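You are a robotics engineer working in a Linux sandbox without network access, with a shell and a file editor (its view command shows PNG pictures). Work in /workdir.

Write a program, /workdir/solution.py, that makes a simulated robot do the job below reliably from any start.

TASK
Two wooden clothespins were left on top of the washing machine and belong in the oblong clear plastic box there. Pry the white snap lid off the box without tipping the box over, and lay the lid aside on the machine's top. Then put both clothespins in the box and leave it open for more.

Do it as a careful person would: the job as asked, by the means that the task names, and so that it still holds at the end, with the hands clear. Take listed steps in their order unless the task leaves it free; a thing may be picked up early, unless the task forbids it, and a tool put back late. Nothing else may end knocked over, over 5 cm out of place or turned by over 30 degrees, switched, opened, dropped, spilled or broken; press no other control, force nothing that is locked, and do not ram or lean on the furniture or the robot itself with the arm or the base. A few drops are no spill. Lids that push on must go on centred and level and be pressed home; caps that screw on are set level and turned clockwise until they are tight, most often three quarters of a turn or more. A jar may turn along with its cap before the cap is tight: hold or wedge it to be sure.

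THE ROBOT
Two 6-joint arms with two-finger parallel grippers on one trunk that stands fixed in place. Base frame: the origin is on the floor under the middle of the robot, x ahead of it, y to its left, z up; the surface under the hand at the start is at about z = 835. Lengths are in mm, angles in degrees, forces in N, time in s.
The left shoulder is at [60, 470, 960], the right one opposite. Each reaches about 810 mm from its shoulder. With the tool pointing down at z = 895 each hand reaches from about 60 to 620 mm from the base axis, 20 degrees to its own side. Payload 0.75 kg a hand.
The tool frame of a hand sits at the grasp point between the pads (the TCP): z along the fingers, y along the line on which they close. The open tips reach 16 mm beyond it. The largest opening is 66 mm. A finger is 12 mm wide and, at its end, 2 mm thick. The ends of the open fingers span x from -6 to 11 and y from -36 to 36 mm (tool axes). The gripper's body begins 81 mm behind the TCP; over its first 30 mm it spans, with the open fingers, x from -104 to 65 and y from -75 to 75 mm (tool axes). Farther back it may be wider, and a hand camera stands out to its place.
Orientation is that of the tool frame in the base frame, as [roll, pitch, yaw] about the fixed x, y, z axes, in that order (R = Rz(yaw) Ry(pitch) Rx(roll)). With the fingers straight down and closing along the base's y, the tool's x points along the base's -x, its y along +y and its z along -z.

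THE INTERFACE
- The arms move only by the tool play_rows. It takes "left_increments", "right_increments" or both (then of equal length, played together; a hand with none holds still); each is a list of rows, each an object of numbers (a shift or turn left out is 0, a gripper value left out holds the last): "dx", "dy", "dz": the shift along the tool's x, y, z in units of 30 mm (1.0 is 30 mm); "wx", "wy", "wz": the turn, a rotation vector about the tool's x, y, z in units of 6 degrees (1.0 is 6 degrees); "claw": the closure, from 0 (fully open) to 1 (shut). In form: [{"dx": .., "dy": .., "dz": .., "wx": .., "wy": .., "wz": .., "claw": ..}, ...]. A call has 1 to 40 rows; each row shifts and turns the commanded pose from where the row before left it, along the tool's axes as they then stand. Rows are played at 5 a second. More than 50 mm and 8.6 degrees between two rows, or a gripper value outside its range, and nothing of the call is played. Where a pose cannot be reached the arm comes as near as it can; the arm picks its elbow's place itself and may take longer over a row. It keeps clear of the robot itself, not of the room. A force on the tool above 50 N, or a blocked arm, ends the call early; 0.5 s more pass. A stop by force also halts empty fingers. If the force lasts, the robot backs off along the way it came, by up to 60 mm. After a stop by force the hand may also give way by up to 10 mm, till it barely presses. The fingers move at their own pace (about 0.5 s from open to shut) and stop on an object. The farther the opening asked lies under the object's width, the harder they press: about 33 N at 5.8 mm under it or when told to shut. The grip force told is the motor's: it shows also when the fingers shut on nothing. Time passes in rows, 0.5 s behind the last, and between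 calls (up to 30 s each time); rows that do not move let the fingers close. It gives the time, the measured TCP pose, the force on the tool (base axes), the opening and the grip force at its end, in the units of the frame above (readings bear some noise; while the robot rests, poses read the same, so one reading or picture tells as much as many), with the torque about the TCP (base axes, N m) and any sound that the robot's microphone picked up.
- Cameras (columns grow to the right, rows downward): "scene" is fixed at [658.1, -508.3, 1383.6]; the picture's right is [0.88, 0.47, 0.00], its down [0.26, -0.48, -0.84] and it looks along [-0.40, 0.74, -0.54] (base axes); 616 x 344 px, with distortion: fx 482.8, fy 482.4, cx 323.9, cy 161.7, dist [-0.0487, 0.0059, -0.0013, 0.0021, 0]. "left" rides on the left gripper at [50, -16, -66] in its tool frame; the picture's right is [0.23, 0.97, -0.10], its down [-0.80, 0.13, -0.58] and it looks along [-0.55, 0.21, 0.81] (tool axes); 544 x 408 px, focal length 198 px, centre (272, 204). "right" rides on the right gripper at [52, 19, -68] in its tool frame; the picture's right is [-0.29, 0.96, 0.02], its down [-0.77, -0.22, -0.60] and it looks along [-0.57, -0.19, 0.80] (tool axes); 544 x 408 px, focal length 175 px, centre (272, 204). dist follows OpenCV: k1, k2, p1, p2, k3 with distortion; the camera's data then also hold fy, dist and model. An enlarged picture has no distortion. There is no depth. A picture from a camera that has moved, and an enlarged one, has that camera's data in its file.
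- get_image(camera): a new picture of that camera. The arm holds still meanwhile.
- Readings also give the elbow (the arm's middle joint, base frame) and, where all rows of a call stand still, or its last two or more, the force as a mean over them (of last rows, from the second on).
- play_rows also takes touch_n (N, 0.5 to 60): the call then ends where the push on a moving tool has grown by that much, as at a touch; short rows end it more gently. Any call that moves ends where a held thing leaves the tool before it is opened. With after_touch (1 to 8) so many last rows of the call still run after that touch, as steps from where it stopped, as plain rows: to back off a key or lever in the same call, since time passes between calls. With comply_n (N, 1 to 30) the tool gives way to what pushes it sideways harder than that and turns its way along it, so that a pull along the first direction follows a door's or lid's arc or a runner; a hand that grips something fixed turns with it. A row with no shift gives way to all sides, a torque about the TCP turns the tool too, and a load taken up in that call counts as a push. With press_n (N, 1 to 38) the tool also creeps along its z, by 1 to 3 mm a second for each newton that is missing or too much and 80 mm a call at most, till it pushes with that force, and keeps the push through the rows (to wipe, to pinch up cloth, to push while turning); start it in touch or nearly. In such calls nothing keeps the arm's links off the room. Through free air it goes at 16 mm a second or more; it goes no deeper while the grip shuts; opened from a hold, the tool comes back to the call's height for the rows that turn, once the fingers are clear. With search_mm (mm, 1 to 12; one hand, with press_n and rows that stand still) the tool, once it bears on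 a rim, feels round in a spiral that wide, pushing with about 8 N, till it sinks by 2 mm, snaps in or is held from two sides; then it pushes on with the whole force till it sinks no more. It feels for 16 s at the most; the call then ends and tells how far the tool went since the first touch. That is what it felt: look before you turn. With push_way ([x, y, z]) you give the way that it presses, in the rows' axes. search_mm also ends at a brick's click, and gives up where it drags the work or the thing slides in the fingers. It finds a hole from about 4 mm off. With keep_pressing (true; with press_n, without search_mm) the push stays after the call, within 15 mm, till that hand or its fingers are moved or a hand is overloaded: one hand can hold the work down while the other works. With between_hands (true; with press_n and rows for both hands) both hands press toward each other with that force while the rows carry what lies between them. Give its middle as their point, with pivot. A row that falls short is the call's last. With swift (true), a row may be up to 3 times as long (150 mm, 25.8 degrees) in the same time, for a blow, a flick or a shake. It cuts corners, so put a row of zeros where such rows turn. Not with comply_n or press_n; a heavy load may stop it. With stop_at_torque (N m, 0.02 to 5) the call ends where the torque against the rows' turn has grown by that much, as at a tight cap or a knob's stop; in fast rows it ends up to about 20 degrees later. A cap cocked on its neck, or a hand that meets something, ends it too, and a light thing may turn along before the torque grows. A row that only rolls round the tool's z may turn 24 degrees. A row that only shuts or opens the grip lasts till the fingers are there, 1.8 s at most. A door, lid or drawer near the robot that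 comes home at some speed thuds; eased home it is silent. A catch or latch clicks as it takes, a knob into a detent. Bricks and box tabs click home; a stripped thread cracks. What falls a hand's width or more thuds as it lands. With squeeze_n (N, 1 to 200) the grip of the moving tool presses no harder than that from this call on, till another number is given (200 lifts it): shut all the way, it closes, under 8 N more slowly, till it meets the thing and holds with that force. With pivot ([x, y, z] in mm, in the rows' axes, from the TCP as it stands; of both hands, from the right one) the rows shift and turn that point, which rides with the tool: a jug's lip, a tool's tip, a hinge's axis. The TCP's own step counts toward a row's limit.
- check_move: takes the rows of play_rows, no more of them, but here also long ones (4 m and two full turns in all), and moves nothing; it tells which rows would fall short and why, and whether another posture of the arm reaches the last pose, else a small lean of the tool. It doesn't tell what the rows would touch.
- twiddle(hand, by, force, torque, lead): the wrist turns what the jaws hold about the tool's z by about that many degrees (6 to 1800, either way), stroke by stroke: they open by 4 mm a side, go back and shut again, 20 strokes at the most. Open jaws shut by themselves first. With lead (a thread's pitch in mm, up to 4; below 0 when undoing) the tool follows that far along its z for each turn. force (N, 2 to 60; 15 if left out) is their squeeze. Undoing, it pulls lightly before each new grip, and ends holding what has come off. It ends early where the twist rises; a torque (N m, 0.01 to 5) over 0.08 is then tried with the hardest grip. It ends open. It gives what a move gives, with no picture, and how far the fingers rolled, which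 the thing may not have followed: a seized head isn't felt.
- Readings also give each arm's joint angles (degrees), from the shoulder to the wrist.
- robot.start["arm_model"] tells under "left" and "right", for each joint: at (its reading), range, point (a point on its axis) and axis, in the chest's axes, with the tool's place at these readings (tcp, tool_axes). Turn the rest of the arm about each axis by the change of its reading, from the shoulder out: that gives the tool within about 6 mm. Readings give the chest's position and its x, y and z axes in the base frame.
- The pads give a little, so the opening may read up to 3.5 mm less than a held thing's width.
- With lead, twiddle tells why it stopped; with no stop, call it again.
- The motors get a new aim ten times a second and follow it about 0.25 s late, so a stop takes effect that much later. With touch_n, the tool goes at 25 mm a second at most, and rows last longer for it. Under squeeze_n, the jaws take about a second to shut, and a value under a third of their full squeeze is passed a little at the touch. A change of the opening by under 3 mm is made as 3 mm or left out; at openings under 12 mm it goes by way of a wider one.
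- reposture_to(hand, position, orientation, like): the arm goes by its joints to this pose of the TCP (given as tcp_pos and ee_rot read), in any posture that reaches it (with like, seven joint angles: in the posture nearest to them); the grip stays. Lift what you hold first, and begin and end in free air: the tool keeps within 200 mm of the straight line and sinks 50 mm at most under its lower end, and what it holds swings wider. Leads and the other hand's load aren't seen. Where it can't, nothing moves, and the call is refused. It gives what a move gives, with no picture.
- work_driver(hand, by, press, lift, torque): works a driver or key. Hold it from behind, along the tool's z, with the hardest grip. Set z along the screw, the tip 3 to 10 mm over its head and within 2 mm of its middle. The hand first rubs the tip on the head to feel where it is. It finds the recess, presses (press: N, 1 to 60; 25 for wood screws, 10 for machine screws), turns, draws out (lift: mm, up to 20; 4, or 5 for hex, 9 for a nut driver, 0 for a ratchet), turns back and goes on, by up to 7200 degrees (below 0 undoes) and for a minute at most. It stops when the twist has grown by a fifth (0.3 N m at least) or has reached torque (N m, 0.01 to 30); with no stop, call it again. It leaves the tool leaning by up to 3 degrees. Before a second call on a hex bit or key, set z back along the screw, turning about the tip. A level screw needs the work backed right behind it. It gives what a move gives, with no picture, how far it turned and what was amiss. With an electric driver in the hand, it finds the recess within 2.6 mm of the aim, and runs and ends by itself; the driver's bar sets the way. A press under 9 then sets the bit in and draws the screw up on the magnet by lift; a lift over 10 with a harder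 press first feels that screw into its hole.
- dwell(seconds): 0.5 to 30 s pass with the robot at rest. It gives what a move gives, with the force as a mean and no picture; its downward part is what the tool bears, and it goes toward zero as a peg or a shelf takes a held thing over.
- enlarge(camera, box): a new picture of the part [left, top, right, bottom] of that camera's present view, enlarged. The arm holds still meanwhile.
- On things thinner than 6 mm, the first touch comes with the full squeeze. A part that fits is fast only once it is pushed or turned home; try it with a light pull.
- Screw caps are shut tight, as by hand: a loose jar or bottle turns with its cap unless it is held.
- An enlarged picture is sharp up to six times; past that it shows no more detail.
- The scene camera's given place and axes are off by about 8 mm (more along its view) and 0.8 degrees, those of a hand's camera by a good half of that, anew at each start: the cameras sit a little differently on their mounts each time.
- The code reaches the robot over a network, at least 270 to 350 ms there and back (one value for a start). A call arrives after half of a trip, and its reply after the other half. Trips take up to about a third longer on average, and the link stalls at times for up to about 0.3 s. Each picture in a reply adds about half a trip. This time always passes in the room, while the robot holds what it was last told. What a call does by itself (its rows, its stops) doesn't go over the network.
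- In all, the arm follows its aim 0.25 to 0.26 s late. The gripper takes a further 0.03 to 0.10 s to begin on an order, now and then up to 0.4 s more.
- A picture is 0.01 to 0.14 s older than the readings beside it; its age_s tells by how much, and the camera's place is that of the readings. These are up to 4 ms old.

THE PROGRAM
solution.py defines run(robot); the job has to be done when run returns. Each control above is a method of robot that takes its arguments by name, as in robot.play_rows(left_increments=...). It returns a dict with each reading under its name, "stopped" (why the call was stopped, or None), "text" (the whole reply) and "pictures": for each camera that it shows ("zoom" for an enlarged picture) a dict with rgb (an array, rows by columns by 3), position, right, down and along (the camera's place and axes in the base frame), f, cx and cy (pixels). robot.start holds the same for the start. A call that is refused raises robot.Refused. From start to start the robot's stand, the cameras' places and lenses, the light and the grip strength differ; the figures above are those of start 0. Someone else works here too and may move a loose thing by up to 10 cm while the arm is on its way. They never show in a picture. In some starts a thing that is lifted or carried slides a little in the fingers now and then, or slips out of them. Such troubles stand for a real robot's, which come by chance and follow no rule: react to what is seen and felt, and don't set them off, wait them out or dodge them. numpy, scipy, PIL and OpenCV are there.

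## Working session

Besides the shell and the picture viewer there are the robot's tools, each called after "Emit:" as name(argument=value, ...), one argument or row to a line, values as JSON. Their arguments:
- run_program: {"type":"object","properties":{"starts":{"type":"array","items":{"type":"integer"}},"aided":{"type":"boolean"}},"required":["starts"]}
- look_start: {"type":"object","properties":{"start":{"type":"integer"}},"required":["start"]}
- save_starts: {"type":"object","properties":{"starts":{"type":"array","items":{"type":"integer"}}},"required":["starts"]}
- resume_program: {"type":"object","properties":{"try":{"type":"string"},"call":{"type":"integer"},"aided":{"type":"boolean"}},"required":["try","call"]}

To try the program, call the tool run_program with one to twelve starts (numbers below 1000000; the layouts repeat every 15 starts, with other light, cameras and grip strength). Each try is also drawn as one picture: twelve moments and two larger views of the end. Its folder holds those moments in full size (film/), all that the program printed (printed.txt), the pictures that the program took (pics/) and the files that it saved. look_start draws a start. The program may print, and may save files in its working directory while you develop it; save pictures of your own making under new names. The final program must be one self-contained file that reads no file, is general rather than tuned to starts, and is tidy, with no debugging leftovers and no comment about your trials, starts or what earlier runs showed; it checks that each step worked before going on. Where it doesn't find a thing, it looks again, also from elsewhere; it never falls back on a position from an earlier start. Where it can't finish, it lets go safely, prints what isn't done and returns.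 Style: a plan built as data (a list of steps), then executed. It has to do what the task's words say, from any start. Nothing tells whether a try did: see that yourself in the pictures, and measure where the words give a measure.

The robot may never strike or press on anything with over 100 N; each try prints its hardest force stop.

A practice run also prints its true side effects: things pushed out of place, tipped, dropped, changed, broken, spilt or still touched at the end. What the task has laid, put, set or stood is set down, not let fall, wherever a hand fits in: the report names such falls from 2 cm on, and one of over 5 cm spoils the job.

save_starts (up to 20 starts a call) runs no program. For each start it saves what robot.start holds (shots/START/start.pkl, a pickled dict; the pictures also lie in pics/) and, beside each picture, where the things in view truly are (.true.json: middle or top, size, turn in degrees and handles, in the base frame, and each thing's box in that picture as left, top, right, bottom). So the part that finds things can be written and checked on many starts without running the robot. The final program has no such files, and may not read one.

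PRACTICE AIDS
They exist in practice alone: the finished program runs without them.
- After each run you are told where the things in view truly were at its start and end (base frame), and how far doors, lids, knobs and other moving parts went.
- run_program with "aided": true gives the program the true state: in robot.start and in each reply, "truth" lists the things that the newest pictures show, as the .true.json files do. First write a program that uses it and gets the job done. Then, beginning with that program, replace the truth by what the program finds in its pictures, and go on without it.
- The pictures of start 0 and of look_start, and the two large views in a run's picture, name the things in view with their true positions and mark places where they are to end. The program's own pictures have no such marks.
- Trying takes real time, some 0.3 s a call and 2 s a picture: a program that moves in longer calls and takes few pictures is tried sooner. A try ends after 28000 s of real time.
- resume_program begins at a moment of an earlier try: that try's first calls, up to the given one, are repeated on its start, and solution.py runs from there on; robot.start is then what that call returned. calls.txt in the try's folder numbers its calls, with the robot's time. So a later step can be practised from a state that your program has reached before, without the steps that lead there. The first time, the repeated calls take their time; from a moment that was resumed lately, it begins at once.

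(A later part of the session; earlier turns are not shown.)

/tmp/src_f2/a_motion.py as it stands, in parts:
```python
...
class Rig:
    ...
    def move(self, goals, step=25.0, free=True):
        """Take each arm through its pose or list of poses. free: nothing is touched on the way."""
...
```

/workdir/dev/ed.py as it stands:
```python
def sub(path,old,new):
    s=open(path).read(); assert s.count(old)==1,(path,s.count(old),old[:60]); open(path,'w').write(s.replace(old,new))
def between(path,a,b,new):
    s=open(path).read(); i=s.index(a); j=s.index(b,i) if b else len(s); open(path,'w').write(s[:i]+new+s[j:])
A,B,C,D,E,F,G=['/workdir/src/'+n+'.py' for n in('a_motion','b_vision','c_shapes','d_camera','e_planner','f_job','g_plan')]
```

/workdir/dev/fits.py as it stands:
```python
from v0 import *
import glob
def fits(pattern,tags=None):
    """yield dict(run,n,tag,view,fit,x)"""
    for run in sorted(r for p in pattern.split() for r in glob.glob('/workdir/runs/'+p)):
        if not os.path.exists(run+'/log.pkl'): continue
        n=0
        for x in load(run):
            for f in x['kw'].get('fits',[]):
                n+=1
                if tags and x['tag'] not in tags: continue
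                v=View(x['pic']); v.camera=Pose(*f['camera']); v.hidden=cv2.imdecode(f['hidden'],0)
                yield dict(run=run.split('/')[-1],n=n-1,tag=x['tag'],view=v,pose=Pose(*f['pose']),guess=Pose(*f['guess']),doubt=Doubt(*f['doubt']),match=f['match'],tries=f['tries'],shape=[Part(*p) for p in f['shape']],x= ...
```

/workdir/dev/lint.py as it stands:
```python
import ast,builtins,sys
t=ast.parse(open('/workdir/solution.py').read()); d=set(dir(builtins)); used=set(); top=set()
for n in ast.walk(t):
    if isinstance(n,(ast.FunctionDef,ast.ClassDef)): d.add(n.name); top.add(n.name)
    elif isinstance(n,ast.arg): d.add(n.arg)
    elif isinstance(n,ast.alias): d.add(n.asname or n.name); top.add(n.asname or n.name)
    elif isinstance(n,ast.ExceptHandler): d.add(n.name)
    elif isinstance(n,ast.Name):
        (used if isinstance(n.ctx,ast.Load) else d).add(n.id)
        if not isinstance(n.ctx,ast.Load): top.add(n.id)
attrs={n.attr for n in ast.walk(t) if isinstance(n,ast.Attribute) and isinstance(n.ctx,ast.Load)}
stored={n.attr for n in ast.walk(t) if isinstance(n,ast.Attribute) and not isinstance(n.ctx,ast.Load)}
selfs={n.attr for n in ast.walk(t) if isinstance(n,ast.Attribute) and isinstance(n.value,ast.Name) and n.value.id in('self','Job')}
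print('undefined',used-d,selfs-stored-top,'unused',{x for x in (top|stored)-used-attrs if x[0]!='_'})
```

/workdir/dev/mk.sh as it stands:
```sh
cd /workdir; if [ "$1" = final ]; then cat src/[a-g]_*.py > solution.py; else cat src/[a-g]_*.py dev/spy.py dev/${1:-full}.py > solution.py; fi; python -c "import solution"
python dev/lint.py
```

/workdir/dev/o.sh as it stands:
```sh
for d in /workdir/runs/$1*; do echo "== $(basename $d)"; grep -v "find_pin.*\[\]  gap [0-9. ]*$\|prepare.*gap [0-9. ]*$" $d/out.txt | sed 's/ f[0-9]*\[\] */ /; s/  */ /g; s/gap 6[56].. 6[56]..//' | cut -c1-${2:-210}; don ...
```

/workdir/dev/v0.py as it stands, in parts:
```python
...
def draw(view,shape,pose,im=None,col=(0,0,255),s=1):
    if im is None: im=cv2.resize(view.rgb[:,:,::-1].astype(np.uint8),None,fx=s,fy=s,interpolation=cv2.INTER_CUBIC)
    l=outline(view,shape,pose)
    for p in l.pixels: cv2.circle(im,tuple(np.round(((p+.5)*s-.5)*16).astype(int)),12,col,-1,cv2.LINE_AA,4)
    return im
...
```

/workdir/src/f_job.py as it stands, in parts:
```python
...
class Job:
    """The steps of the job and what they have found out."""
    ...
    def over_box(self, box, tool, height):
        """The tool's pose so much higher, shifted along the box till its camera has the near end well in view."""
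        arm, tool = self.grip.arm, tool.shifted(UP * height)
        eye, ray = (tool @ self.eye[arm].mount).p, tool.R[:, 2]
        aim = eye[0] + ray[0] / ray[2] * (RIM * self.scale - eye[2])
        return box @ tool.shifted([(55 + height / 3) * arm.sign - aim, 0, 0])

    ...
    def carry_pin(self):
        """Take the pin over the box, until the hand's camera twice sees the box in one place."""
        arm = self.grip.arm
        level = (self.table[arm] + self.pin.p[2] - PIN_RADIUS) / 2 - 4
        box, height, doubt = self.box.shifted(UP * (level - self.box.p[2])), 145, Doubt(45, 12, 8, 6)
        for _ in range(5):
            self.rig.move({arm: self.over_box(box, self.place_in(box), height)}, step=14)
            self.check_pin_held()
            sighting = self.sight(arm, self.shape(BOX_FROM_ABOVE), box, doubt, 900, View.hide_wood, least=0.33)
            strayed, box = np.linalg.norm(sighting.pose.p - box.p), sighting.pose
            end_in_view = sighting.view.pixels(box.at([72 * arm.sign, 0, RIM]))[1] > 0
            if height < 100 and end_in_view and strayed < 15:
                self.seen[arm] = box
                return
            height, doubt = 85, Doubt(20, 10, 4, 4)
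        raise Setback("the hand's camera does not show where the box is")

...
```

```bash
cd /workdir/dev; grep carry_pin ../runs/040_start302/out.txt; cat > t_o.py <<'E'
from fits import *
ims=[]
for f in fits('040_start302',['carry_pin']): ims.append(draw(f['view'],f['shape'],f['pose']))
ims=ims[-2:]+[f['view'].rgb[:,:,::-1].astype(np.uint8)]
cv2.imwrite('/tmp/m.png',np.hstack(ims))
M={}
for f in fits('029* 03* 04*',['carry_pin']): M.setdefault(f['run'][9:]+f['cam'][0],[]).append(f['match'])
print(sorted((round(float(np.median(v)),2),k) for k,v in M.items()))
E
python t_o.py
```

```text
#61-64 t133 carry_pin f19[0.5, 0.37]   gap 65.9 13.3   
#128-131 t250 carry_pin f31[0.54, 0.38]   gap 65.9 12.1   
[(0.41, '117l'), (0.44, '302r'), (0.5, '113l'), (0.51, '999999l'), (0.57, '119l'), (0.57, '312l'), (0.57, '5l'), (0.61, '5082l'), (0.62, '125l'), (0.62, '16l'), (0.62, '304l'), (0.62, '310l'), (0.62, '5003l'), (0.64, '0l'), (0.64, '108r'), (0.64, '5015l'), (0.64, '5076l'), (0.65, '127l'), (0.65, '313l'), (0.69, '124l'), (0.69, '5r'), (0.7, '18r')]
```

View /tmp/m.png

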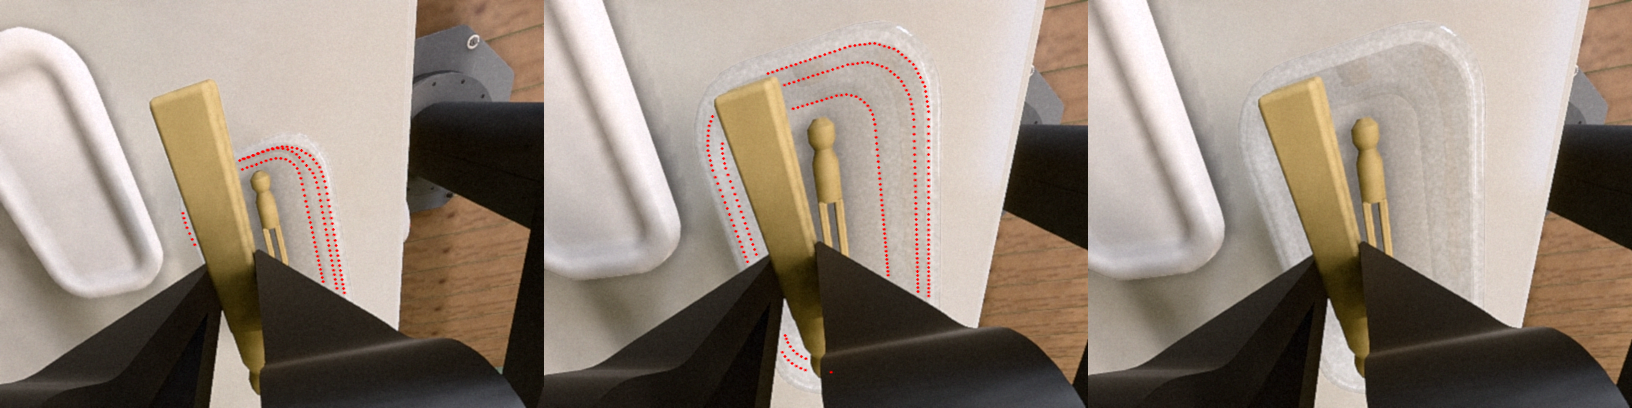

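```bash
cd /workdir/dev; python - <<'E'
from ed import *
sub(F,'''        for _ in range(5):
            self.rig.move({arm: self.over_box(''','''        least = max(0.33 - 0.03 * self.retries, 0.22)
        for _ in range(5):
            self.rig.move({arm: self.over_box(''')
sub(F,'View.hide_wood, least=0.33)','View.hide_wood, least)')
E
cat > noscene.py <<'E'


def _set(s,v): s._r=v
Job.retries=property(lambda s:s._r+(2 if int(s.rig.start['left_tcp_pos'][0]*10)%2 else 4),_set)
E
cd ..; sh dev/mk.sh noscene
```

```text
undefined set() set() unused {'save', 'thing', 'time', 'state', 'run', 'Spy'}
```

Emit:
run_program(
  starts=[5082,5095,5119,5111,5068],
  aided=true,
)

```text
start 5082: the program ran to its end; ended at 13 s after 8 calls; force stops 0; side effects: none; picture: runs/041_start5082/film.png
truly, at the start (base frame, mm): food box middle [480.0, -64.0, 880.0], turned 93.0 degrees; wooden clothespin middle [510.0, 111.0, 858.0], turned 93.0 degrees; wooden clothespin middle [605.0, 120.0, 858.0], turned -166.0 degrees; lid middle [480.0, -64.0, 908.0], turned 93.0 degrees; washing machine program dial middle [355.0, -46.0, 778.0], turned to -0.0 degrees (shut 0.0, open 315.0); washing machine power button middle [372.0, -200.0, 762.0], slid to -0.0 (shut 0.0, open 2.0); washing machine soap drawer middle [435.0, 140.0, 771.0], slid to 0.0 (shut 0.0, open 200.0); tumble dryer start button middle [321.0, 323.0, 762.0], slid to -0.0 (shut 0.0, open 2.0); washing machine start button middle [378.0, -305.0, 762.0], slid to -0.0 (shut 0.0, open 2.0)
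truly, at the end (base frame, mm): food box middle [480.0, -64.0, 880.0], turned 93.0 degrees; wooden clothespin middle [510.0, 111.0, 858.0], turned 93.0 degrees; wooden clothespin middle [605.0, 120.0, 858.0], turned -166.0 degrees; tumble dryer start button middle [321.0, 323.0, 762.0], slid to -0.0 (shut 0.0, open 2.0); washing machine power button middle [372.0, -200.0, 762.0], slid to -0.0 (shut 0.0, open 2.0); lid middle [480.0, -64.0, 908.0], turned 93.0 degrees; washing machine start button middle [378.0, -305.0, 762.0], slid to -0.0 (shut 0.0, open 2.0); tumble dryer power button middle [315.0, 428.0, 762.0], slid to -0.0 (shut 0.0, open 2.0); washing machine program dial middle [355.0, -46.0, 778.0], turned to -0.0 degrees (shut 0.0, open 315.0); washing machine soap drawer middle [435.0, 140.0, 771.0], slid to 0.0 (shut 0.0, open 200.0)
truly, parts that move: washing machine program dial turns from 0 (shut) to 315 (open) degrees: -0 at the start, -0 to -0 on the way, -0 at the end; washing machine power button slides from 0 (shut) to 2 (open) mm: -0 at the start, -0 to -0 on the way, -0 at the end; washing machine soap drawer slides from 0 (shut) to 200 (open) mm: 0 at the start, 0 to 0 on the way, 0 at the end; tumble dryer start button slides from 0 (shut) to 2 (open) mm: -0 at the start, -0 to -0 on the way, -0 at the end; washing machine start button slides from 0 (shut) to 2 (open) mm: -0 at the start, -0 to -0 on the way, -0 at the end; tumble dryer power button slides from 0 (shut) to 2 (open) mm: -0 at the start, -0 to -0 on the way, -0 at the end
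Could not get the hands and their cameras ready: name 'SPY' is not defined.
Could not get the hands and their cameras ready: name 'SPY' is not defined.
Could not get the hands and their cameras ready: name 'SPY' is not defined.
Could not get the hands and their cameras ready: name 'SPY' is not defined.
Could not get the hands and their cameras ready: name 'SPY' is not defined.
Could not get the hands and their cameras ready: name 'SPY' is not defined.
Not done: lid pried loose; lid laid aside; first clothespin in the box; second clothespin in the box.

start 5095: the program ran to its end; ended at 13 s after 8 calls; force stops 0; side effects: none; picture: runs/041_start5095/film.png
truly, at the start (base frame, mm): food box middle [454.0, -101.0, 874.0], turned 85.0 degrees; wooden clothespin middle [508.0, 68.0, 852.0], turned 85.0 degrees; wooden clothespin middle [605.0, 56.0, 852.0], turned -176.0 degrees; lid middle [454.0, -101.0, 902.0], turned 85.0 degrees; washing machine program dial middle [332.0, -66.0, 772.0], turned to -0.0 degrees (shut 0.0, open 315.0); washing machine soap drawer middle [438.0, 106.0, 765.0], slid to 0.0 (shut 0.0, open 200.0); washing machine power button middle [328.0, -222.0, 756.0], slid to -0.0 (shut 0.0, open 2.0); tumble dryer start button middle [349.0, 303.0, 756.0], slid to -0.0 (shut 0.0, open 2.0)
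truly, at the end (base frame, mm): food box middle [454.0, -101.0, 874.0], turned 85.0 degrees; wooden clothespin middle [508.0, 68.0, 852.0], turned 85.0 degrees; wooden clothespin middle [605.0, 56.0, 852.0], turned -176.0 degrees; lid middle [454.0, -101.0, 902.0], turned 85.0 degrees; washing machine power button middle [328.0, -222.0, 756.0], slid to -0.0 (shut 0.0, open 2.0); tumble dryer start button middle [349.0, 303.0, 756.0], slid to -0.0 (shut 0.0, open 2.0); washing machine program dial middle [332.0, -66.0, 772.0], turned to -0.0 degrees (shut 0.0, open 315.0); tumble dryer power button middle [358.0, 408.0, 756.0], slid to -0.0 (shut 0.0, open 2.0); washing machine soap drawer middle [438.0, 106.0, 765.0], slid to 0.0 (shut 0.0, open 200.0)
truly, parts that move: washing machine program dial turns from 0 (shut) to 315 (open) degrees: -0 at the start, -0 to -0 on the way, -0 at the end; washing machine soap drawer slides from 0 (shut) to 200 (open) mm: 0 at the start, 0 to 0 on the way, 0 at the end; washing machine power button slides from 0 (shut) to 2 (open) mm: -0 at the start, -0 to -0 on the way, -0 at the end; tumble dryer start button slides from 0 (shut) to 2 (open) mm: -0 at the start, -0 to -0 on the way, -0 at the end; tumble dryer power button slides from 0 (shut) to 2 (open) mm: -0 at the start, -0 to -0 on the way, -0 at the end
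Could not get the hands and their cameras ready: name 'SPY' is not defined.
Could not get the hands and their cameras ready: name 'SPY' is not defined.
Could not get the hands and their cameras ready: name 'SPY' is not defined.
Could not get the hands and their cameras ready: name 'SPY' is not defined.
Could not get the hands and their cameras ready: name 'SPY' is not defined.
Could not get the hands and their cameras ready: name 'SPY' is not defined.
Not done: lid pried loose; lid laid aside; first clothespin in the box; second clothespin in the box.

start 5119: the program ran to its end; ended at 12 s after 8 calls; force stops 0; side effects: none; picture: runs/041_start5119/film.png
truly, at the start (base frame, mm): food box middle [402.0, -52.0, 873.0], turned 85.0 degrees; wooden clothespin middle [458.0, 116.0, 851.0], turned 85.0 degrees; wooden clothespin middle [538.0, 118.0, 851.0], turned 178.0 degrees; lid middle [402.0, -52.0, 900.0], turned 85.0 degrees; washing machine program dial middle [281.0, -15.0, 771.0], turned to -0.0 degrees (shut 0.0, open 315.0); washing machine soap drawer middle [389.0, 156.0, 764.0], slid to 0.0 (shut 0.0, open 200.0); washing machine power button middle [274.0, -170.0, 755.0], slid to -0.0 (shut 0.0, open 2.0); washing machine start button middle [264.0, -275.0, 755.0], slid to -0.0 (shut 0.0, open 2.0)
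truly, at the end (base frame, mm): food box middle [402.0, -52.0, 873.0], turned 85.0 degrees; wooden clothespin middle [458.0, 116.0, 851.0], turned 85.0 degrees; wooden clothespin middle [538.0, 118.0, 851.0], turned 178.0 degrees; lid middle [402.0, -52.0, 900.0], turned 85.0 degrees; washing machine start button middle [264.0, -275.0, 755.0], slid to -0.0 (shut 0.0, open 2.0); washing machine power button middle [274.0, -170.0, 755.0], slid to -0.0 (shut 0.0, open 2.0); tumble dryer start button middle [304.0, 354.0, 755.0], slid to -0.0 (shut 0.0, open 2.0); washing machine soap drawer middle [389.0, 156.0, 764.0], slid to 0.0 (shut 0.0, open 200.0); washing machine program dial middle [281.0, -15.0, 771.0], turned to -0.0 degrees (shut 0.0, open 315.0); tumble dryer power button middle [314.0, 459.0, 755.0], slid to -0.0 (shut 0.0, open 2.0)
truly, parts that move: washing machine program dial turns from 0 (shut) to 315 (open) degrees: -0 at the start, -0 to -0 on the way, -0 at the end; washing machine soap drawer slides from 0 (shut) to 200 (open) mm: 0 at the start, 0 to 0 on the way, 0 at the end; washing machine power button slides from 0 (shut) to 2 (open) mm: -0 at the start, -0 to -0 on the way, -0 at the end; washing machine start button slides from 0 (shut) to 2 (open) mm: -0 at the start, -0 to -0 on the way, -0 at the end; tumble dryer start button slides from 0 (shut) to 2 (open) mm: -0 at the start, -0 to -0 on the way, -0 at the end; tumble dryer power button slides from 0 (shut) to 2 (open) mm: -0 at the start, -0 to -0 on the way, -0 at the end
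Could not get the hands and their cameras ready: name 'SPY' is not defined.
Could not get the hands and their cameras ready: name 'SPY' is not defined.
Could not get the hands and their cameras ready: name 'SPY' is not defined.
Could not get the hands and their cameras ready: name 'SPY' is not defined.
Could not get the hands and their cameras ready: name 'SPY' is not defined.
Could not get the hands and their cameras ready: name 'SPY' is not defined.
Not done: lid pried loose; lid laid aside; first clothespin in the box; second clothespin in the box.

start 5111: the program ran to its end; ended at 12 s after 8 calls; force stops 0; side effects: none; picture: runs/041_start5111/film.png
truly, at the start (base frame, mm): food box middle [451.0, -56.0, 883.0], turned 96.0 degrees; wooden clothespin middle [472.0, 119.0, 861.0], turned 96.0 degrees; wooden clothespin middle [545.0, 130.0, 861.0], turned -173.0 degrees; lid middle [451.0, -56.0, 911.0], turned 96.0 degrees; washing machine power button middle [349.0, -198.0, 764.0], slid to -0.0 (shut 0.0, open 2.0); washing machine program dial middle [324.0, -45.0, 780.0], turned to -0.0 degrees (shut 0.0, open 315.0); washing machine soap drawer middle [396.0, 144.0, 774.0], slid to 0.0 (shut 0.0, open 200.0); tumble dryer start button middle [272.0, 322.0, 764.0], slid to -0.0 (shut 0.0, open 2.0)
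truly, at the end (base frame, mm): food box middle [451.0, -56.0, 883.0], turned 96.0 degrees; wooden clothespin middle [472.0, 119.0, 861.0], turned 96.0 degrees; wooden clothespin middle [545.0, 130.0, 861.0], turned -173.0 degrees; tumble dryer start button middle [272.0, 322.0, 764.0], slid to -0.0 (shut 0.0, open 2.0); lid middle [451.0, -56.0, 911.0], turned 96.0 degrees; washing machine power button middle [349.0, -198.0, 764.0], slid to -0.0 (shut 0.0, open 2.0); washing machine start button middle [361.0, -303.0, 764.0], slid to -0.0 (shut 0.0, open 2.0); tumble dryer power button middle [261.0, 426.0, 764.0], slid to -0.0 (shut 0.0, open 2.0); washing machine soap drawer middle [396.0, 144.0, 774.0], slid to 0.0 (shut 0.0, open 200.0); washing machine program dial middle [324.0, -45.0, 780.0], turned to -0.0 degrees (shut 0.0, open 315.0); tumble dryer program dial middle [236.0, 579.0, 780.0], turned to -0.0 degrees (shut 0.0, open 315.0)
truly, parts that move: washing machine power button slides from 0 (shut) to 2 (open) mm: -0 at the start, -0 to -0 on the way, -0 at the end; washing machine program dial turns from 0 (shut) to 315 (open) degrees: -0 at the start, -0 to -0 on the way, -0 at the end; washing machine soap drawer slides from 0 (shut) to 200 (open) mm: 0 at the start, 0 to 0 on the way, 0 at the end; tumble dryer start button slides from 0 (shut) to 2 (open) mm: -0 at the start, -0 to -0 on the way, -0 at the end; tumble dryer power button slides from 0 (shut) to 2 (open) mm: -0 at the start, -0 to -0 on the way, -0 at the end; tumble dryer program dial turns from 0 (shut) to 315 (open) degrees: -0 at the start, -0 to -0 on the way, -0 at the end; washing machine start button slides from 0 (shut) to 2 (open) mm: -0 at the start, -0 to -0 on the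 way, -0 at the end
Could not get the hands and their cameras ready: name 'SPY' is not defined.
Could not get the hands and their cameras ready: name 'SPY' is not defined.
Could not get the hands and their cameras ready: name 'SPY' is not defined.
Could not get the hands and their cameras ready: name 'SPY' is not defined.
Could not get the hands and their cameras ready: name 'SPY' is not defined.
Could not get the hands and their cameras ready: name 'SPY' is not defined.
Not done: lid pried loose; lid laid aside; first clothespin in the box; second clothespin in the box.

start 5068: the program ran to its end; ended at 13 s after 8 calls; force stops 0; side effects: none; picture: runs/041_start5068/film.png
truly, at the start (base frame, mm): food box middle [461.0, -64.0, 875.0], turned 96.0 degrees; wooden clothespin middle [482.0, 112.0, 853.0], turned 96.0 degrees; wooden clothespin middle [580.0, 114.0, 853.0], turned 173.0 degrees; lid middle [461.0, -64.0, 903.0], turned 96.0 degrees; washing machine program dial middle [335.0, -53.0, 773.0], turned to -0.0 degrees (shut 0.0, open 315.0); washing machine soap drawer middle [405.0, 136.0, 766.0], slid to 0.0 (shut 0.0, open 200.0); washing machine power button middle [360.0, -206.0, 757.0], slid to -0.0 (shut 0.0, open 2.0); washing machine start button middle [372.0, -311.0, 757.0], slid to -0.0 (shut 0.0, open 2.0)
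truly, at the end (base frame, mm): food box middle [461.0, -64.0, 875.0], turned 96.0 degrees; wooden clothespin middle [482.0, 112.0, 853.0], turned 96.0 degrees; wooden clothespin middle [580.0, 114.0, 853.0], turned 173.0 degrees; tumble dryer start button middle [281.0, 313.0, 757.0], slid to -0.0 (shut 0.0, open 2.0); lid middle [461.0, -64.0, 903.0], turned 96.0 degrees; washing machine power button middle [360.0, -206.0, 757.0], slid to -0.0 (shut 0.0, open 2.0); washing machine start button middle [372.0, -311.0, 757.0], slid to -0.0 (shut 0.0, open 2.0); tumble dryer power button middle [270.0, 417.0, 757.0], slid to -0.0 (shut 0.0, open 2.0); washing machine soap drawer middle [405.0, 136.0, 766.0], slid to 0.0 (shut 0.0, open 200.0); washing machine program dial middle [335.0, -53.0, 773.0], turned to -0.0 degrees (shut 0.0, open 315.0); tumble dryer program dial middle [244.0, 571.0, 773.0], turned to -0.0 degrees (shut 0.0, open 315.0)
truly, parts that move: washing machine program dial turns from 0 (shut) to 315 (open) degrees: -0 at the start, -0 to -0 on the way, -0 at the end; washing machine soap drawer slides from 0 (shut) to 200 (open) mm: 0 at the start, 0 to 0 on the way, 0 at the end; washing machine power button slides from 0 (shut) to 2 (open) mm: -0 at the start, -0 to -0 on the way, -0 at the end; washing machine start button slides from 0 (shut) to 2 (open) mm: -0 at the start, -0 to -0 on the way, -0 at the end; tumble dryer start button slides from 0 (shut) to 2 (open) mm: -0 at the start, -0 to -0 on the way, -0 at the end; tumble dryer program dial turns from 0 (shut) to 315 (open) degrees: -0 at the start, -0 to -0 on the way, -0 at the end; tumble dryer power button slides from 0 (shut) to 2 (open) mm: -0 at the start, -0 to -0 on the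 way, -0 at the end
Could not get the hands and their cameras ready: name 'SPY' is not defined.
Could not get the hands and their cameras ready: name 'SPY' is not defined.
Could not get the hands and their cameras ready: name 'SPY' is not defined.
Could not get the hands and their cameras ready: name 'SPY' is not defined.
Could not get the hands and their cameras ready: name 'SPY' is not defined.
Could not get the hands and their cameras ready: name 'SPY' is not defined.
Not done: lid pried loose; lid laid aside; first clothespin in the box; second clothespin in the box.
```

```bash
cd /workdir; cat dev/full.py dev/noscene.py > /tmp/x.py; mv /tmp/x.py dev/noscene.py; sh dev/mk.sh noscene; tail -5 solution.py
```

```text
undefined set() set() unused {'thing', 'time'}
    finally: r.save()


def _set(s,v): s._r=v
Job.retries=property(lambda s:s._r+(2 if int(s.rig.start['left_tcp_pos'][0]*10)%2 else 4),_set)
```

Emit:
run_program(
  starts=[5082,5095,5119,5111,5068],
  aided=true,
)

```text
start 5082: the program ran to its end; ended at 244 s after 115 calls; force stops 0; side effects: none; picture: runs/042_start5082/film.png
truly, at the start (base frame, mm): food box middle [480.0, -64.0, 880.0], turned 93.0 degrees; wooden clothespin middle [510.0, 111.0, 858.0], turned 93.0 degrees; wooden clothespin middle [605.0, 120.0, 858.0], turned -166.0 degrees; lid middle [480.0, -64.0, 908.0], turned 93.0 degrees; washing machine program dial middle [355.0, -46.0, 778.0], turned to -0.0 degrees (shut 0.0, open 315.0); washing machine power button middle [372.0, -200.0, 762.0], slid to -0.0 (shut 0.0, open 2.0); washing machine soap drawer middle [435.0, 140.0, 771.0], slid to 0.0 (shut 0.0, open 200.0); tumble dryer start button middle [321.0, 323.0, 762.0], slid to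 -0.0 (shut 0.0, open 2.0); washing machine start button middle [378.0, -305.0, 762.0], slid to -0.0 (shut 0.0, open 2.0)
truly, at the end (base frame, mm): food box middle [482.0, -72.0, 880.0], turned 91.0 degrees; wooden clothespin middle [498.0, -79.0, 862.0], turned 84.0 degrees; food box top [482.0, -72.0, 855.0], turned 91.0 degrees; wooden clothespin middle [503.0, -73.0, 874.0], turned 97.0 degrees; washing machine power button middle [372.0, -200.0, 762.0], slid to -0.0 (shut 0.0, open 2.0); washing machine start button middle [378.0, -305.0, 762.0], slid to -0.0 (shut 0.0, open 2.0); washing machine program dial middle [355.0, -46.0, 778.0], turned to -0.0 degrees (shut 0.0, open 315.0); washing machine soap drawer middle [435.0, 140.0, 771.0], slid to 0.0 (shut 0.0, open 200.0); lid middle [606.0, -138.0, 869.0], turned 93.0 degrees
truly, parts that move: washing machine program dial turns from 0 (shut) to 315 (open) degrees: -0 at the start, -0 to -0 on the way, -0 at the end; washing machine power button slides from 0 (shut) to 2 (open) mm: -0 at the start, -0 to -0 on the way, -0 at the end; washing machine soap drawer slides from 0 (shut) to 200 (open) mm: 0 at the start, 0 to 0 on the way, 0 at the end; tumble dryer start button slides from 0 (shut) to 2 (open) mm: -0 at the start, -0 to -0 on the way, -0 at the end; washing machine start button slides from 0 (shut) to 2 (open) mm: -0 at the start, -0 to -0 on the way, -0 at the end
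Done: the lid lies aside and both clothespins are in the open box.

start 5095: the program ran to its end; ended at 237 s after 110 calls; force stops 0; side effects: none; picture: runs/042_start5095/film.png
truly, at the start (base frame, mm): food box middle [454.0, -101.0, 874.0], turned 85.0 degrees; wooden clothespin middle [508.0, 68.0, 852.0], turned 85.0 degrees; wooden clothespin middle [605.0, 56.0, 852.0], turned -176.0 degrees; lid middle [454.0, -101.0, 902.0], turned 85.0 degrees; washing machine program dial middle [332.0, -66.0, 772.0], turned to -0.0 degrees (shut 0.0, open 315.0); washing machine soap drawer middle [438.0, 106.0, 765.0], slid to 0.0 (shut 0.0, open 200.0); washing machine power button middle [328.0, -222.0, 756.0], slid to -0.0 (shut 0.0, open 2.0); tumble dryer start button middle [349.0, 303.0, 756.0], slid to -0.0 (shut 0.0, open 2.0)
truly, at the end (base frame, mm): food box middle [449.0, -102.0, 874.0], turned 90.0 degrees; wooden clothespin middle [467.0, -112.0, 856.0], turned 91.0 degrees; food box top [449.0, -102.0, 849.0], turned 90.0 degrees; wooden clothespin middle [445.0, -104.0, 856.0], turned 98.0 degrees; washing machine power button middle [328.0, -222.0, 756.0], slid to -0.0 (shut 0.0, open 2.0); washing machine program dial middle [332.0, -66.0, 772.0], turned to -0.0 degrees (shut 0.0, open 315.0); washing machine soap drawer middle [438.0, 106.0, 765.0], slid to 0.0 (shut 0.0, open 200.0); lid middle [573.0, -193.0, 863.0], turned 85.0 degrees
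truly, parts that move: washing machine program dial turns from 0 (shut) to 315 (open) degrees: -0 at the start, -0 to -0 on the way, -0 at the end; washing machine soap drawer slides from 0 (shut) to 200 (open) mm: 0 at the start, 0 to 0 on the way, 0 at the end; washing machine power button slides from 0 (shut) to 2 (open) mm: -0 at the start, -0 to -0 on the way, -0 at the end; tumble dryer start button slides from 0 (shut) to 2 (open) mm: -0 at the start, -0 to -0 on the way, -0 at the end; washing machine start button slides from 0 (shut) to 2 (open) mm: -0 at the start, -0 to -0 on the way, -0 at the end
Done: the lid lies aside and both clothespins are in the open box.

start 5119: the program ran to its end; ended at 214 s after 100 calls; force stops 0; side effects: none; picture: runs/042_start5119/film.png
truly, at the start (base frame, mm): food box middle [402.0, -52.0, 873.0], turned 85.0 degrees; wooden clothespin middle [458.0, 116.0, 851.0], turned 85.0 degrees; wooden clothespin middle [538.0, 118.0, 851.0], turned 178.0 degrees; lid middle [402.0, -52.0, 900.0], turned 85.0 degrees; washing machine program dial middle [281.0, -15.0, 771.0], turned to -0.0 degrees (shut 0.0, open 315.0); washing machine soap drawer middle [389.0, 156.0, 764.0], slid to 0.0 (shut 0.0, open 200.0); washing machine power button middle [274.0, -170.0, 755.0], slid to -0.0 (shut 0.0, open 2.0); washing machine start button middle [264.0, -275.0, 755.0], slid to -0.0 (shut 0.0, open 2.0)
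truly, at the end (base frame, mm): food box middle [399.0, -52.0, 873.0], turned 88.0 degrees; wooden clothespin middle [389.0, -50.0, 855.0], turned 87.0 degrees; food box top [399.0, -52.0, 848.0], turned 88.0 degrees; wooden clothespin middle [404.0, -53.0, 855.0], turned 88.0 degrees; washing machine start button middle [264.0, -275.0, 755.0], slid to -0.0 (shut 0.0, open 2.0); washing machine power button middle [274.0, -170.0, 755.0], slid to -0.0 (shut 0.0, open 2.0); washing machine soap drawer middle [389.0, 156.0, 764.0], slid to 0.0 (shut 0.0, open 200.0); lid middle [523.0, -135.0, 862.0], turned 86.0 degrees; washing machine program dial middle [281.0, -15.0, 771.0], turned to -0.0 degrees (shut 0.0, open 315.0)
truly, parts that move: washing machine program dial turns from 0 (shut) to 315 (open) degrees: -0 at the start, -0 to -0 on the way, -0 at the end; washing machine soap drawer slides from 0 (shut) to 200 (open) mm: 0 at the start, 0 to 0 on the way, 0 at the end; washing machine power button slides from 0 (shut) to 2 (open) mm: -0 at the start, -0 to -0 on the way, -0 at the end; washing machine start button slides from 0 (shut) to 2 (open) mm: -0 at the start, -0 to -0 on the way, -0 at the end; tumble dryer program dial turns from 0 (shut) to 315 (open) degrees: -0 at the start, -0 to -0 on the way, -0 at the end
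Done: the lid lies aside and both clothespins are in the open box.

start 5111: the program ran to its end; ended at 341 s after 170 calls; force stops 0; side effects: none; picture: runs/042_start5111/film.png
truly, at the start (base frame, mm): food box middle [451.0, -56.0, 883.0], turned 96.0 degrees; wooden clothespin middle [472.0, 119.0, 861.0], turned 96.0 degrees; wooden clothespin middle [545.0, 130.0, 861.0], turned -173.0 degrees; lid middle [451.0, -56.0, 911.0], turned 96.0 degrees; washing machine power button middle [349.0, -198.0, 764.0], slid to -0.0 (shut 0.0, open 2.0); washing machine program dial middle [324.0, -45.0, 780.0], turned to -0.0 degrees (shut 0.0, open 315.0); washing machine soap drawer middle [396.0, 144.0, 774.0], slid to 0.0 (shut 0.0, open 200.0); tumble dryer start button middle [272.0, 322.0, 764.0], slid to -0.0 (shut 0.0, open 2.0)
truly, at the end (base frame, mm): food box middle [452.0, -35.0, 883.0], turned 94.0 degrees; wooden clothespin middle [445.0, -52.0, 865.0], turned 96.0 degrees; food box top [452.0, -35.0, 858.0], turned 94.0 degrees; wooden clothespin middle [461.0, -42.0, 865.0], turned 101.0 degrees; tumble dryer start button middle [272.0, 322.0, 764.0], slid to -0.0 (shut 0.0, open 2.0); washing machine power button middle [349.0, -198.0, 764.0], slid to -0.0 (shut 0.0, open 2.0); washing machine start button middle [361.0, -303.0, 764.0], slid to -0.0 (shut 0.0, open 2.0); tumble dryer power button middle [261.0, 426.0, 764.0], slid to -0.0 (shut 0.0, open 2.0); washing machine soap drawer middle [396.0, 144.0, 774.0], slid to 0.0 (shut 0.0, open 200.0); washing machine program dial middle [324.0, -45.0, 780.0], turned to -0.0 degrees (shut 0.0, open 315.0); lid middle [584.0, -126.0, 872.0], turned 95.0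 degrees; tumble dryer program dial middle [236.0, 579.0, 780.0], turned to -0.0 degrees (shut 0.0, open 315.0)
truly, parts that move: washing machine power button slides from 0 (shut) to 2 (open) mm: -0 at the start, -0 to -0 on the way, -0 at the end; washing machine program dial turns from 0 (shut) to 315 (open) degrees: -0 at the start, -0 to -0 on the way, -0 at the end; washing machine soap drawer slides from 0 (shut) to 200 (open) mm: 0 at the start, 0 to 0 on the way, 0 at the end; tumble dryer start button slides from 0 (shut) to 2 (open) mm: -0 at the start, -0 to -0 on the way, -0 at the end; washing machine start button slides from 0 (shut) to 2 (open) mm: -0 at the start, -0 to -0 on the way, -0 at the end; tumble dryer power button slides from 0 (shut) to 2 (open) mm: -0 at the start, -0 to -0 on the way, -0 at the end; tumble dryer program dial turns from 0 (shut) to 315 (open) degrees: -0 at the start, -0 to -0 on the way, -0 at the end; washing machine door turns from 0 (shut) to 130 (open) degrees: 0 at the start, 0 to 0 on the way, 0 at the end
Could not set the fingers down around the clothespin: the hand's camera does not see it where it was.
Could not pick the clothespin up: a move ended early (stopped in row 5 (left hand): the held thing left the tool; the commanded pose is now the measured one).
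Could not pick the clothespin up: a move ended early (stopped in row 5 (left hand): the held thing left the tool; the commanded pose is now the measured one).
Done: the lid lies aside and both clothespins are in the open box.

start 5068: the program ran to its end; ended at 266 s after 117 calls; force stops 0; side effects: none; picture: runs/042_start5068/film.png
truly, at the start (base frame, mm): food box middle [461.0, -64.0, 875.0], turned 96.0 degrees; wooden clothespin middle [482.0, 112.0, 853.0], turned 96.0 degrees; wooden clothespin middle [580.0, 114.0, 853.0], turned 173.0 degrees; lid middle [461.0, -64.0, 903.0], turned 96.0 degrees; washing machine program dial middle [335.0, -53.0, 773.0], turned to -0.0 degrees (shut 0.0, open 315.0); washing machine soap drawer middle [405.0, 136.0, 766.0], slid to 0.0 (shut 0.0, open 200.0); washing machine power button middle [360.0, -206.0, 757.0], slid to -0.0 (shut 0.0, open 2.0); washing machine start button middle [372.0, -311.0, 757.0], slid to -0.0 (shut 0.0, open 2.0)
truly, at the end (base frame, mm): food box middle [461.0, -62.0, 875.0], turned 98.0 degrees; wooden clothespin middle [471.0, -76.0, 857.0], turned 97.0 degrees; food box top [461.0, -62.0, 850.0], turned 98.0 degrees; wooden clothespin middle [457.0, -73.0, 857.0], turned 97.0 degrees; washing machine power button middle [360.0, -206.0, 757.0], slid to -0.0 (shut 0.0, open 2.0); washing machine start button middle [372.0, -311.0, 757.0], slid to -0.0 (shut 0.0, open 2.0); washing machine soap drawer middle [405.0, 136.0, 766.0], slid to 0.0 (shut 0.0, open 200.0); washing machine program dial middle [335.0, -53.0, 773.0], turned to -0.0 degrees (shut 0.0, open 315.0); lid middle [594.0, -125.0, 864.0], turned 96.0 degrees; tumble dryer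 program dial middle [244.0, 571.0, 773.0], turned to -0.0 degrees (shut 0.0, open 315.0)
truly, parts that move: washing machine program dial turns from 0 (shut) to 315 (open) degrees: -0 at the start, -0 to -0 on the way, -0 at the end; washing machine soap drawer slides from 0 (shut) to 200 (open) mm: 0 at the start, 0 to 0 on the way, 0 at the end; washing machine power button slides from 0 (shut) to 2 (open) mm: -0 at the start, -0 to -0 on the way, -0 at the end; washing machine start button slides from 0 (shut) to 2 (open) mm: -0 at the start, -0 to -0 on the way, -0 at the end; tumble dryer start button slides from 0 (shut) to 2 (open) mm: -0 at the start, -0 to -0 on the way, -0 at the end; tumble dryer program dial turns from 0 (shut) to 315 (open) degrees: -0 at the start, -0 to -0 on the way, -0 at the end
Could not set the fingers down around the clothespin: the hand's camera does not see it where it was.
Done: the lid lies aside and both clothespins are in the open box.
```

```bash
cd /workdir; sh dev/o.sh 042_start5111 210 | grep -E "choose_grip|straddle|pick_pin|stow|carry"; grep -h straddle runs/042_start5082/out.txt | cut -c1-120; grep -h -E "find_box|wood_" runs/042*/out.txt | cut -c1-60 | awk '{printf "%s; ", $4}'
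```

```text
#45-44 t104 choose_grip left 52 30 0 12  
#45-48 t116 straddle_pin f15[119]  box[451,-56,883]y94t0 pin[381,93,861]y101t0 pin[545,130,861]y-173t0 !! the hand's camera does not see it where it was
#55-54 t131 choose_grip right 88 30 4 7  
#55-69 t158 straddle_pin f18[103, 105] touch=1.9 gap 65.9 40.3 
#70-73 t164 pick_pin overh=26.0 gap 65.9 11.8 box[451,-56,883]y94t0 pin[371,60,961]y90t35 pin[545,130,861]y-173t0 
#74-77 t173 carry_pin f20[0.66, 0.68] gap 65.9 11.8 
#78-83 t188 stow_pin  box[452,-30,883]y94t0 pin[448,-47,865]y94t0 pin[545,130,861]y-173t0 
#91-90 t201 choose_grip left 64 30 0 9  
#91-102 t219 straddle_pin f24[110, 116] touch=1.07 gap 40.6 65.9 
#103-106 t224 pick_pin overh=28.0 gap 0.0 65.9 box[452,-30,883]y94t0 pin[448,-47,865]y94t0 pin[533,167,861]y170t90 !! a move ended early (stopped in row 5 (left hand): the held thing left the tool; the commande
#116-115 t240 choose_grip left 64 30 0 9  
#116-128 t259 straddle_pin f28[111, 117] touch=1.87 gap 40.6 65.9 
#129-132 t265 pick_pin overh=27.0 gap 0.0 65.9 box[452,-30,883]y94t0 pin[448,-47,865]y94t0 pin[523,188,861]y170t0 !! a move ended early (stopped in row 5 (left hand): the held thing left the tool; the commanded
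#141-140 t279 choose_grip left 64 30 0 8 gap 6.1 65.9 
#141-154 t302 straddle_pin f32[112, 118] touch=1.77 gap 39.0 65.9 
#155-158 t308 pick_pin overh=27.0 gap 12.5 65.9 box[452,-30,883]y94t0 pin[448,-47,865]y94t0 pin[521,191,975]y170t3 
#159-162 t319 carry_pin f34[0.72, 0.65] gap 12.2 65.9 
#163-168 t335 stow_pin  box[452,-35,883]y94t0 pin[445,-52,865]y96t0 pin[461,-42,865]y101t90 
#44-56 t128 straddle_pin f15[93, 101]  touch=-2.56 gap 39.0 65.7   
#77-99 t203 straddle_pin f21[147, 151, 133]  touch=17.0 touch=-1.9 gap 40.9 65.7   
f2[0.79]; f18[]; f20[]; f23[]; f27[]; f2[0.78]; f19[]; f26[]; f2[0.79]; f18[]; f25[]; f2[0.78]; f22[]; f36[]; f2[0.85]; f19[]; f26[]; 
```

```bash
cd /workdir; sh dev/mk.sh final; wc -l solution.py; awk 'length>120' solution.py; grep -n -i -E "truth|pickle|open\(|imwrite|SPY|start [0-9]" solution.py; cp -r src /tmp/src_f3; cp solution.py /tmp/solution_f3.py
```

```text
undefined set() set() unused {'run'}
1446 solution.py
```

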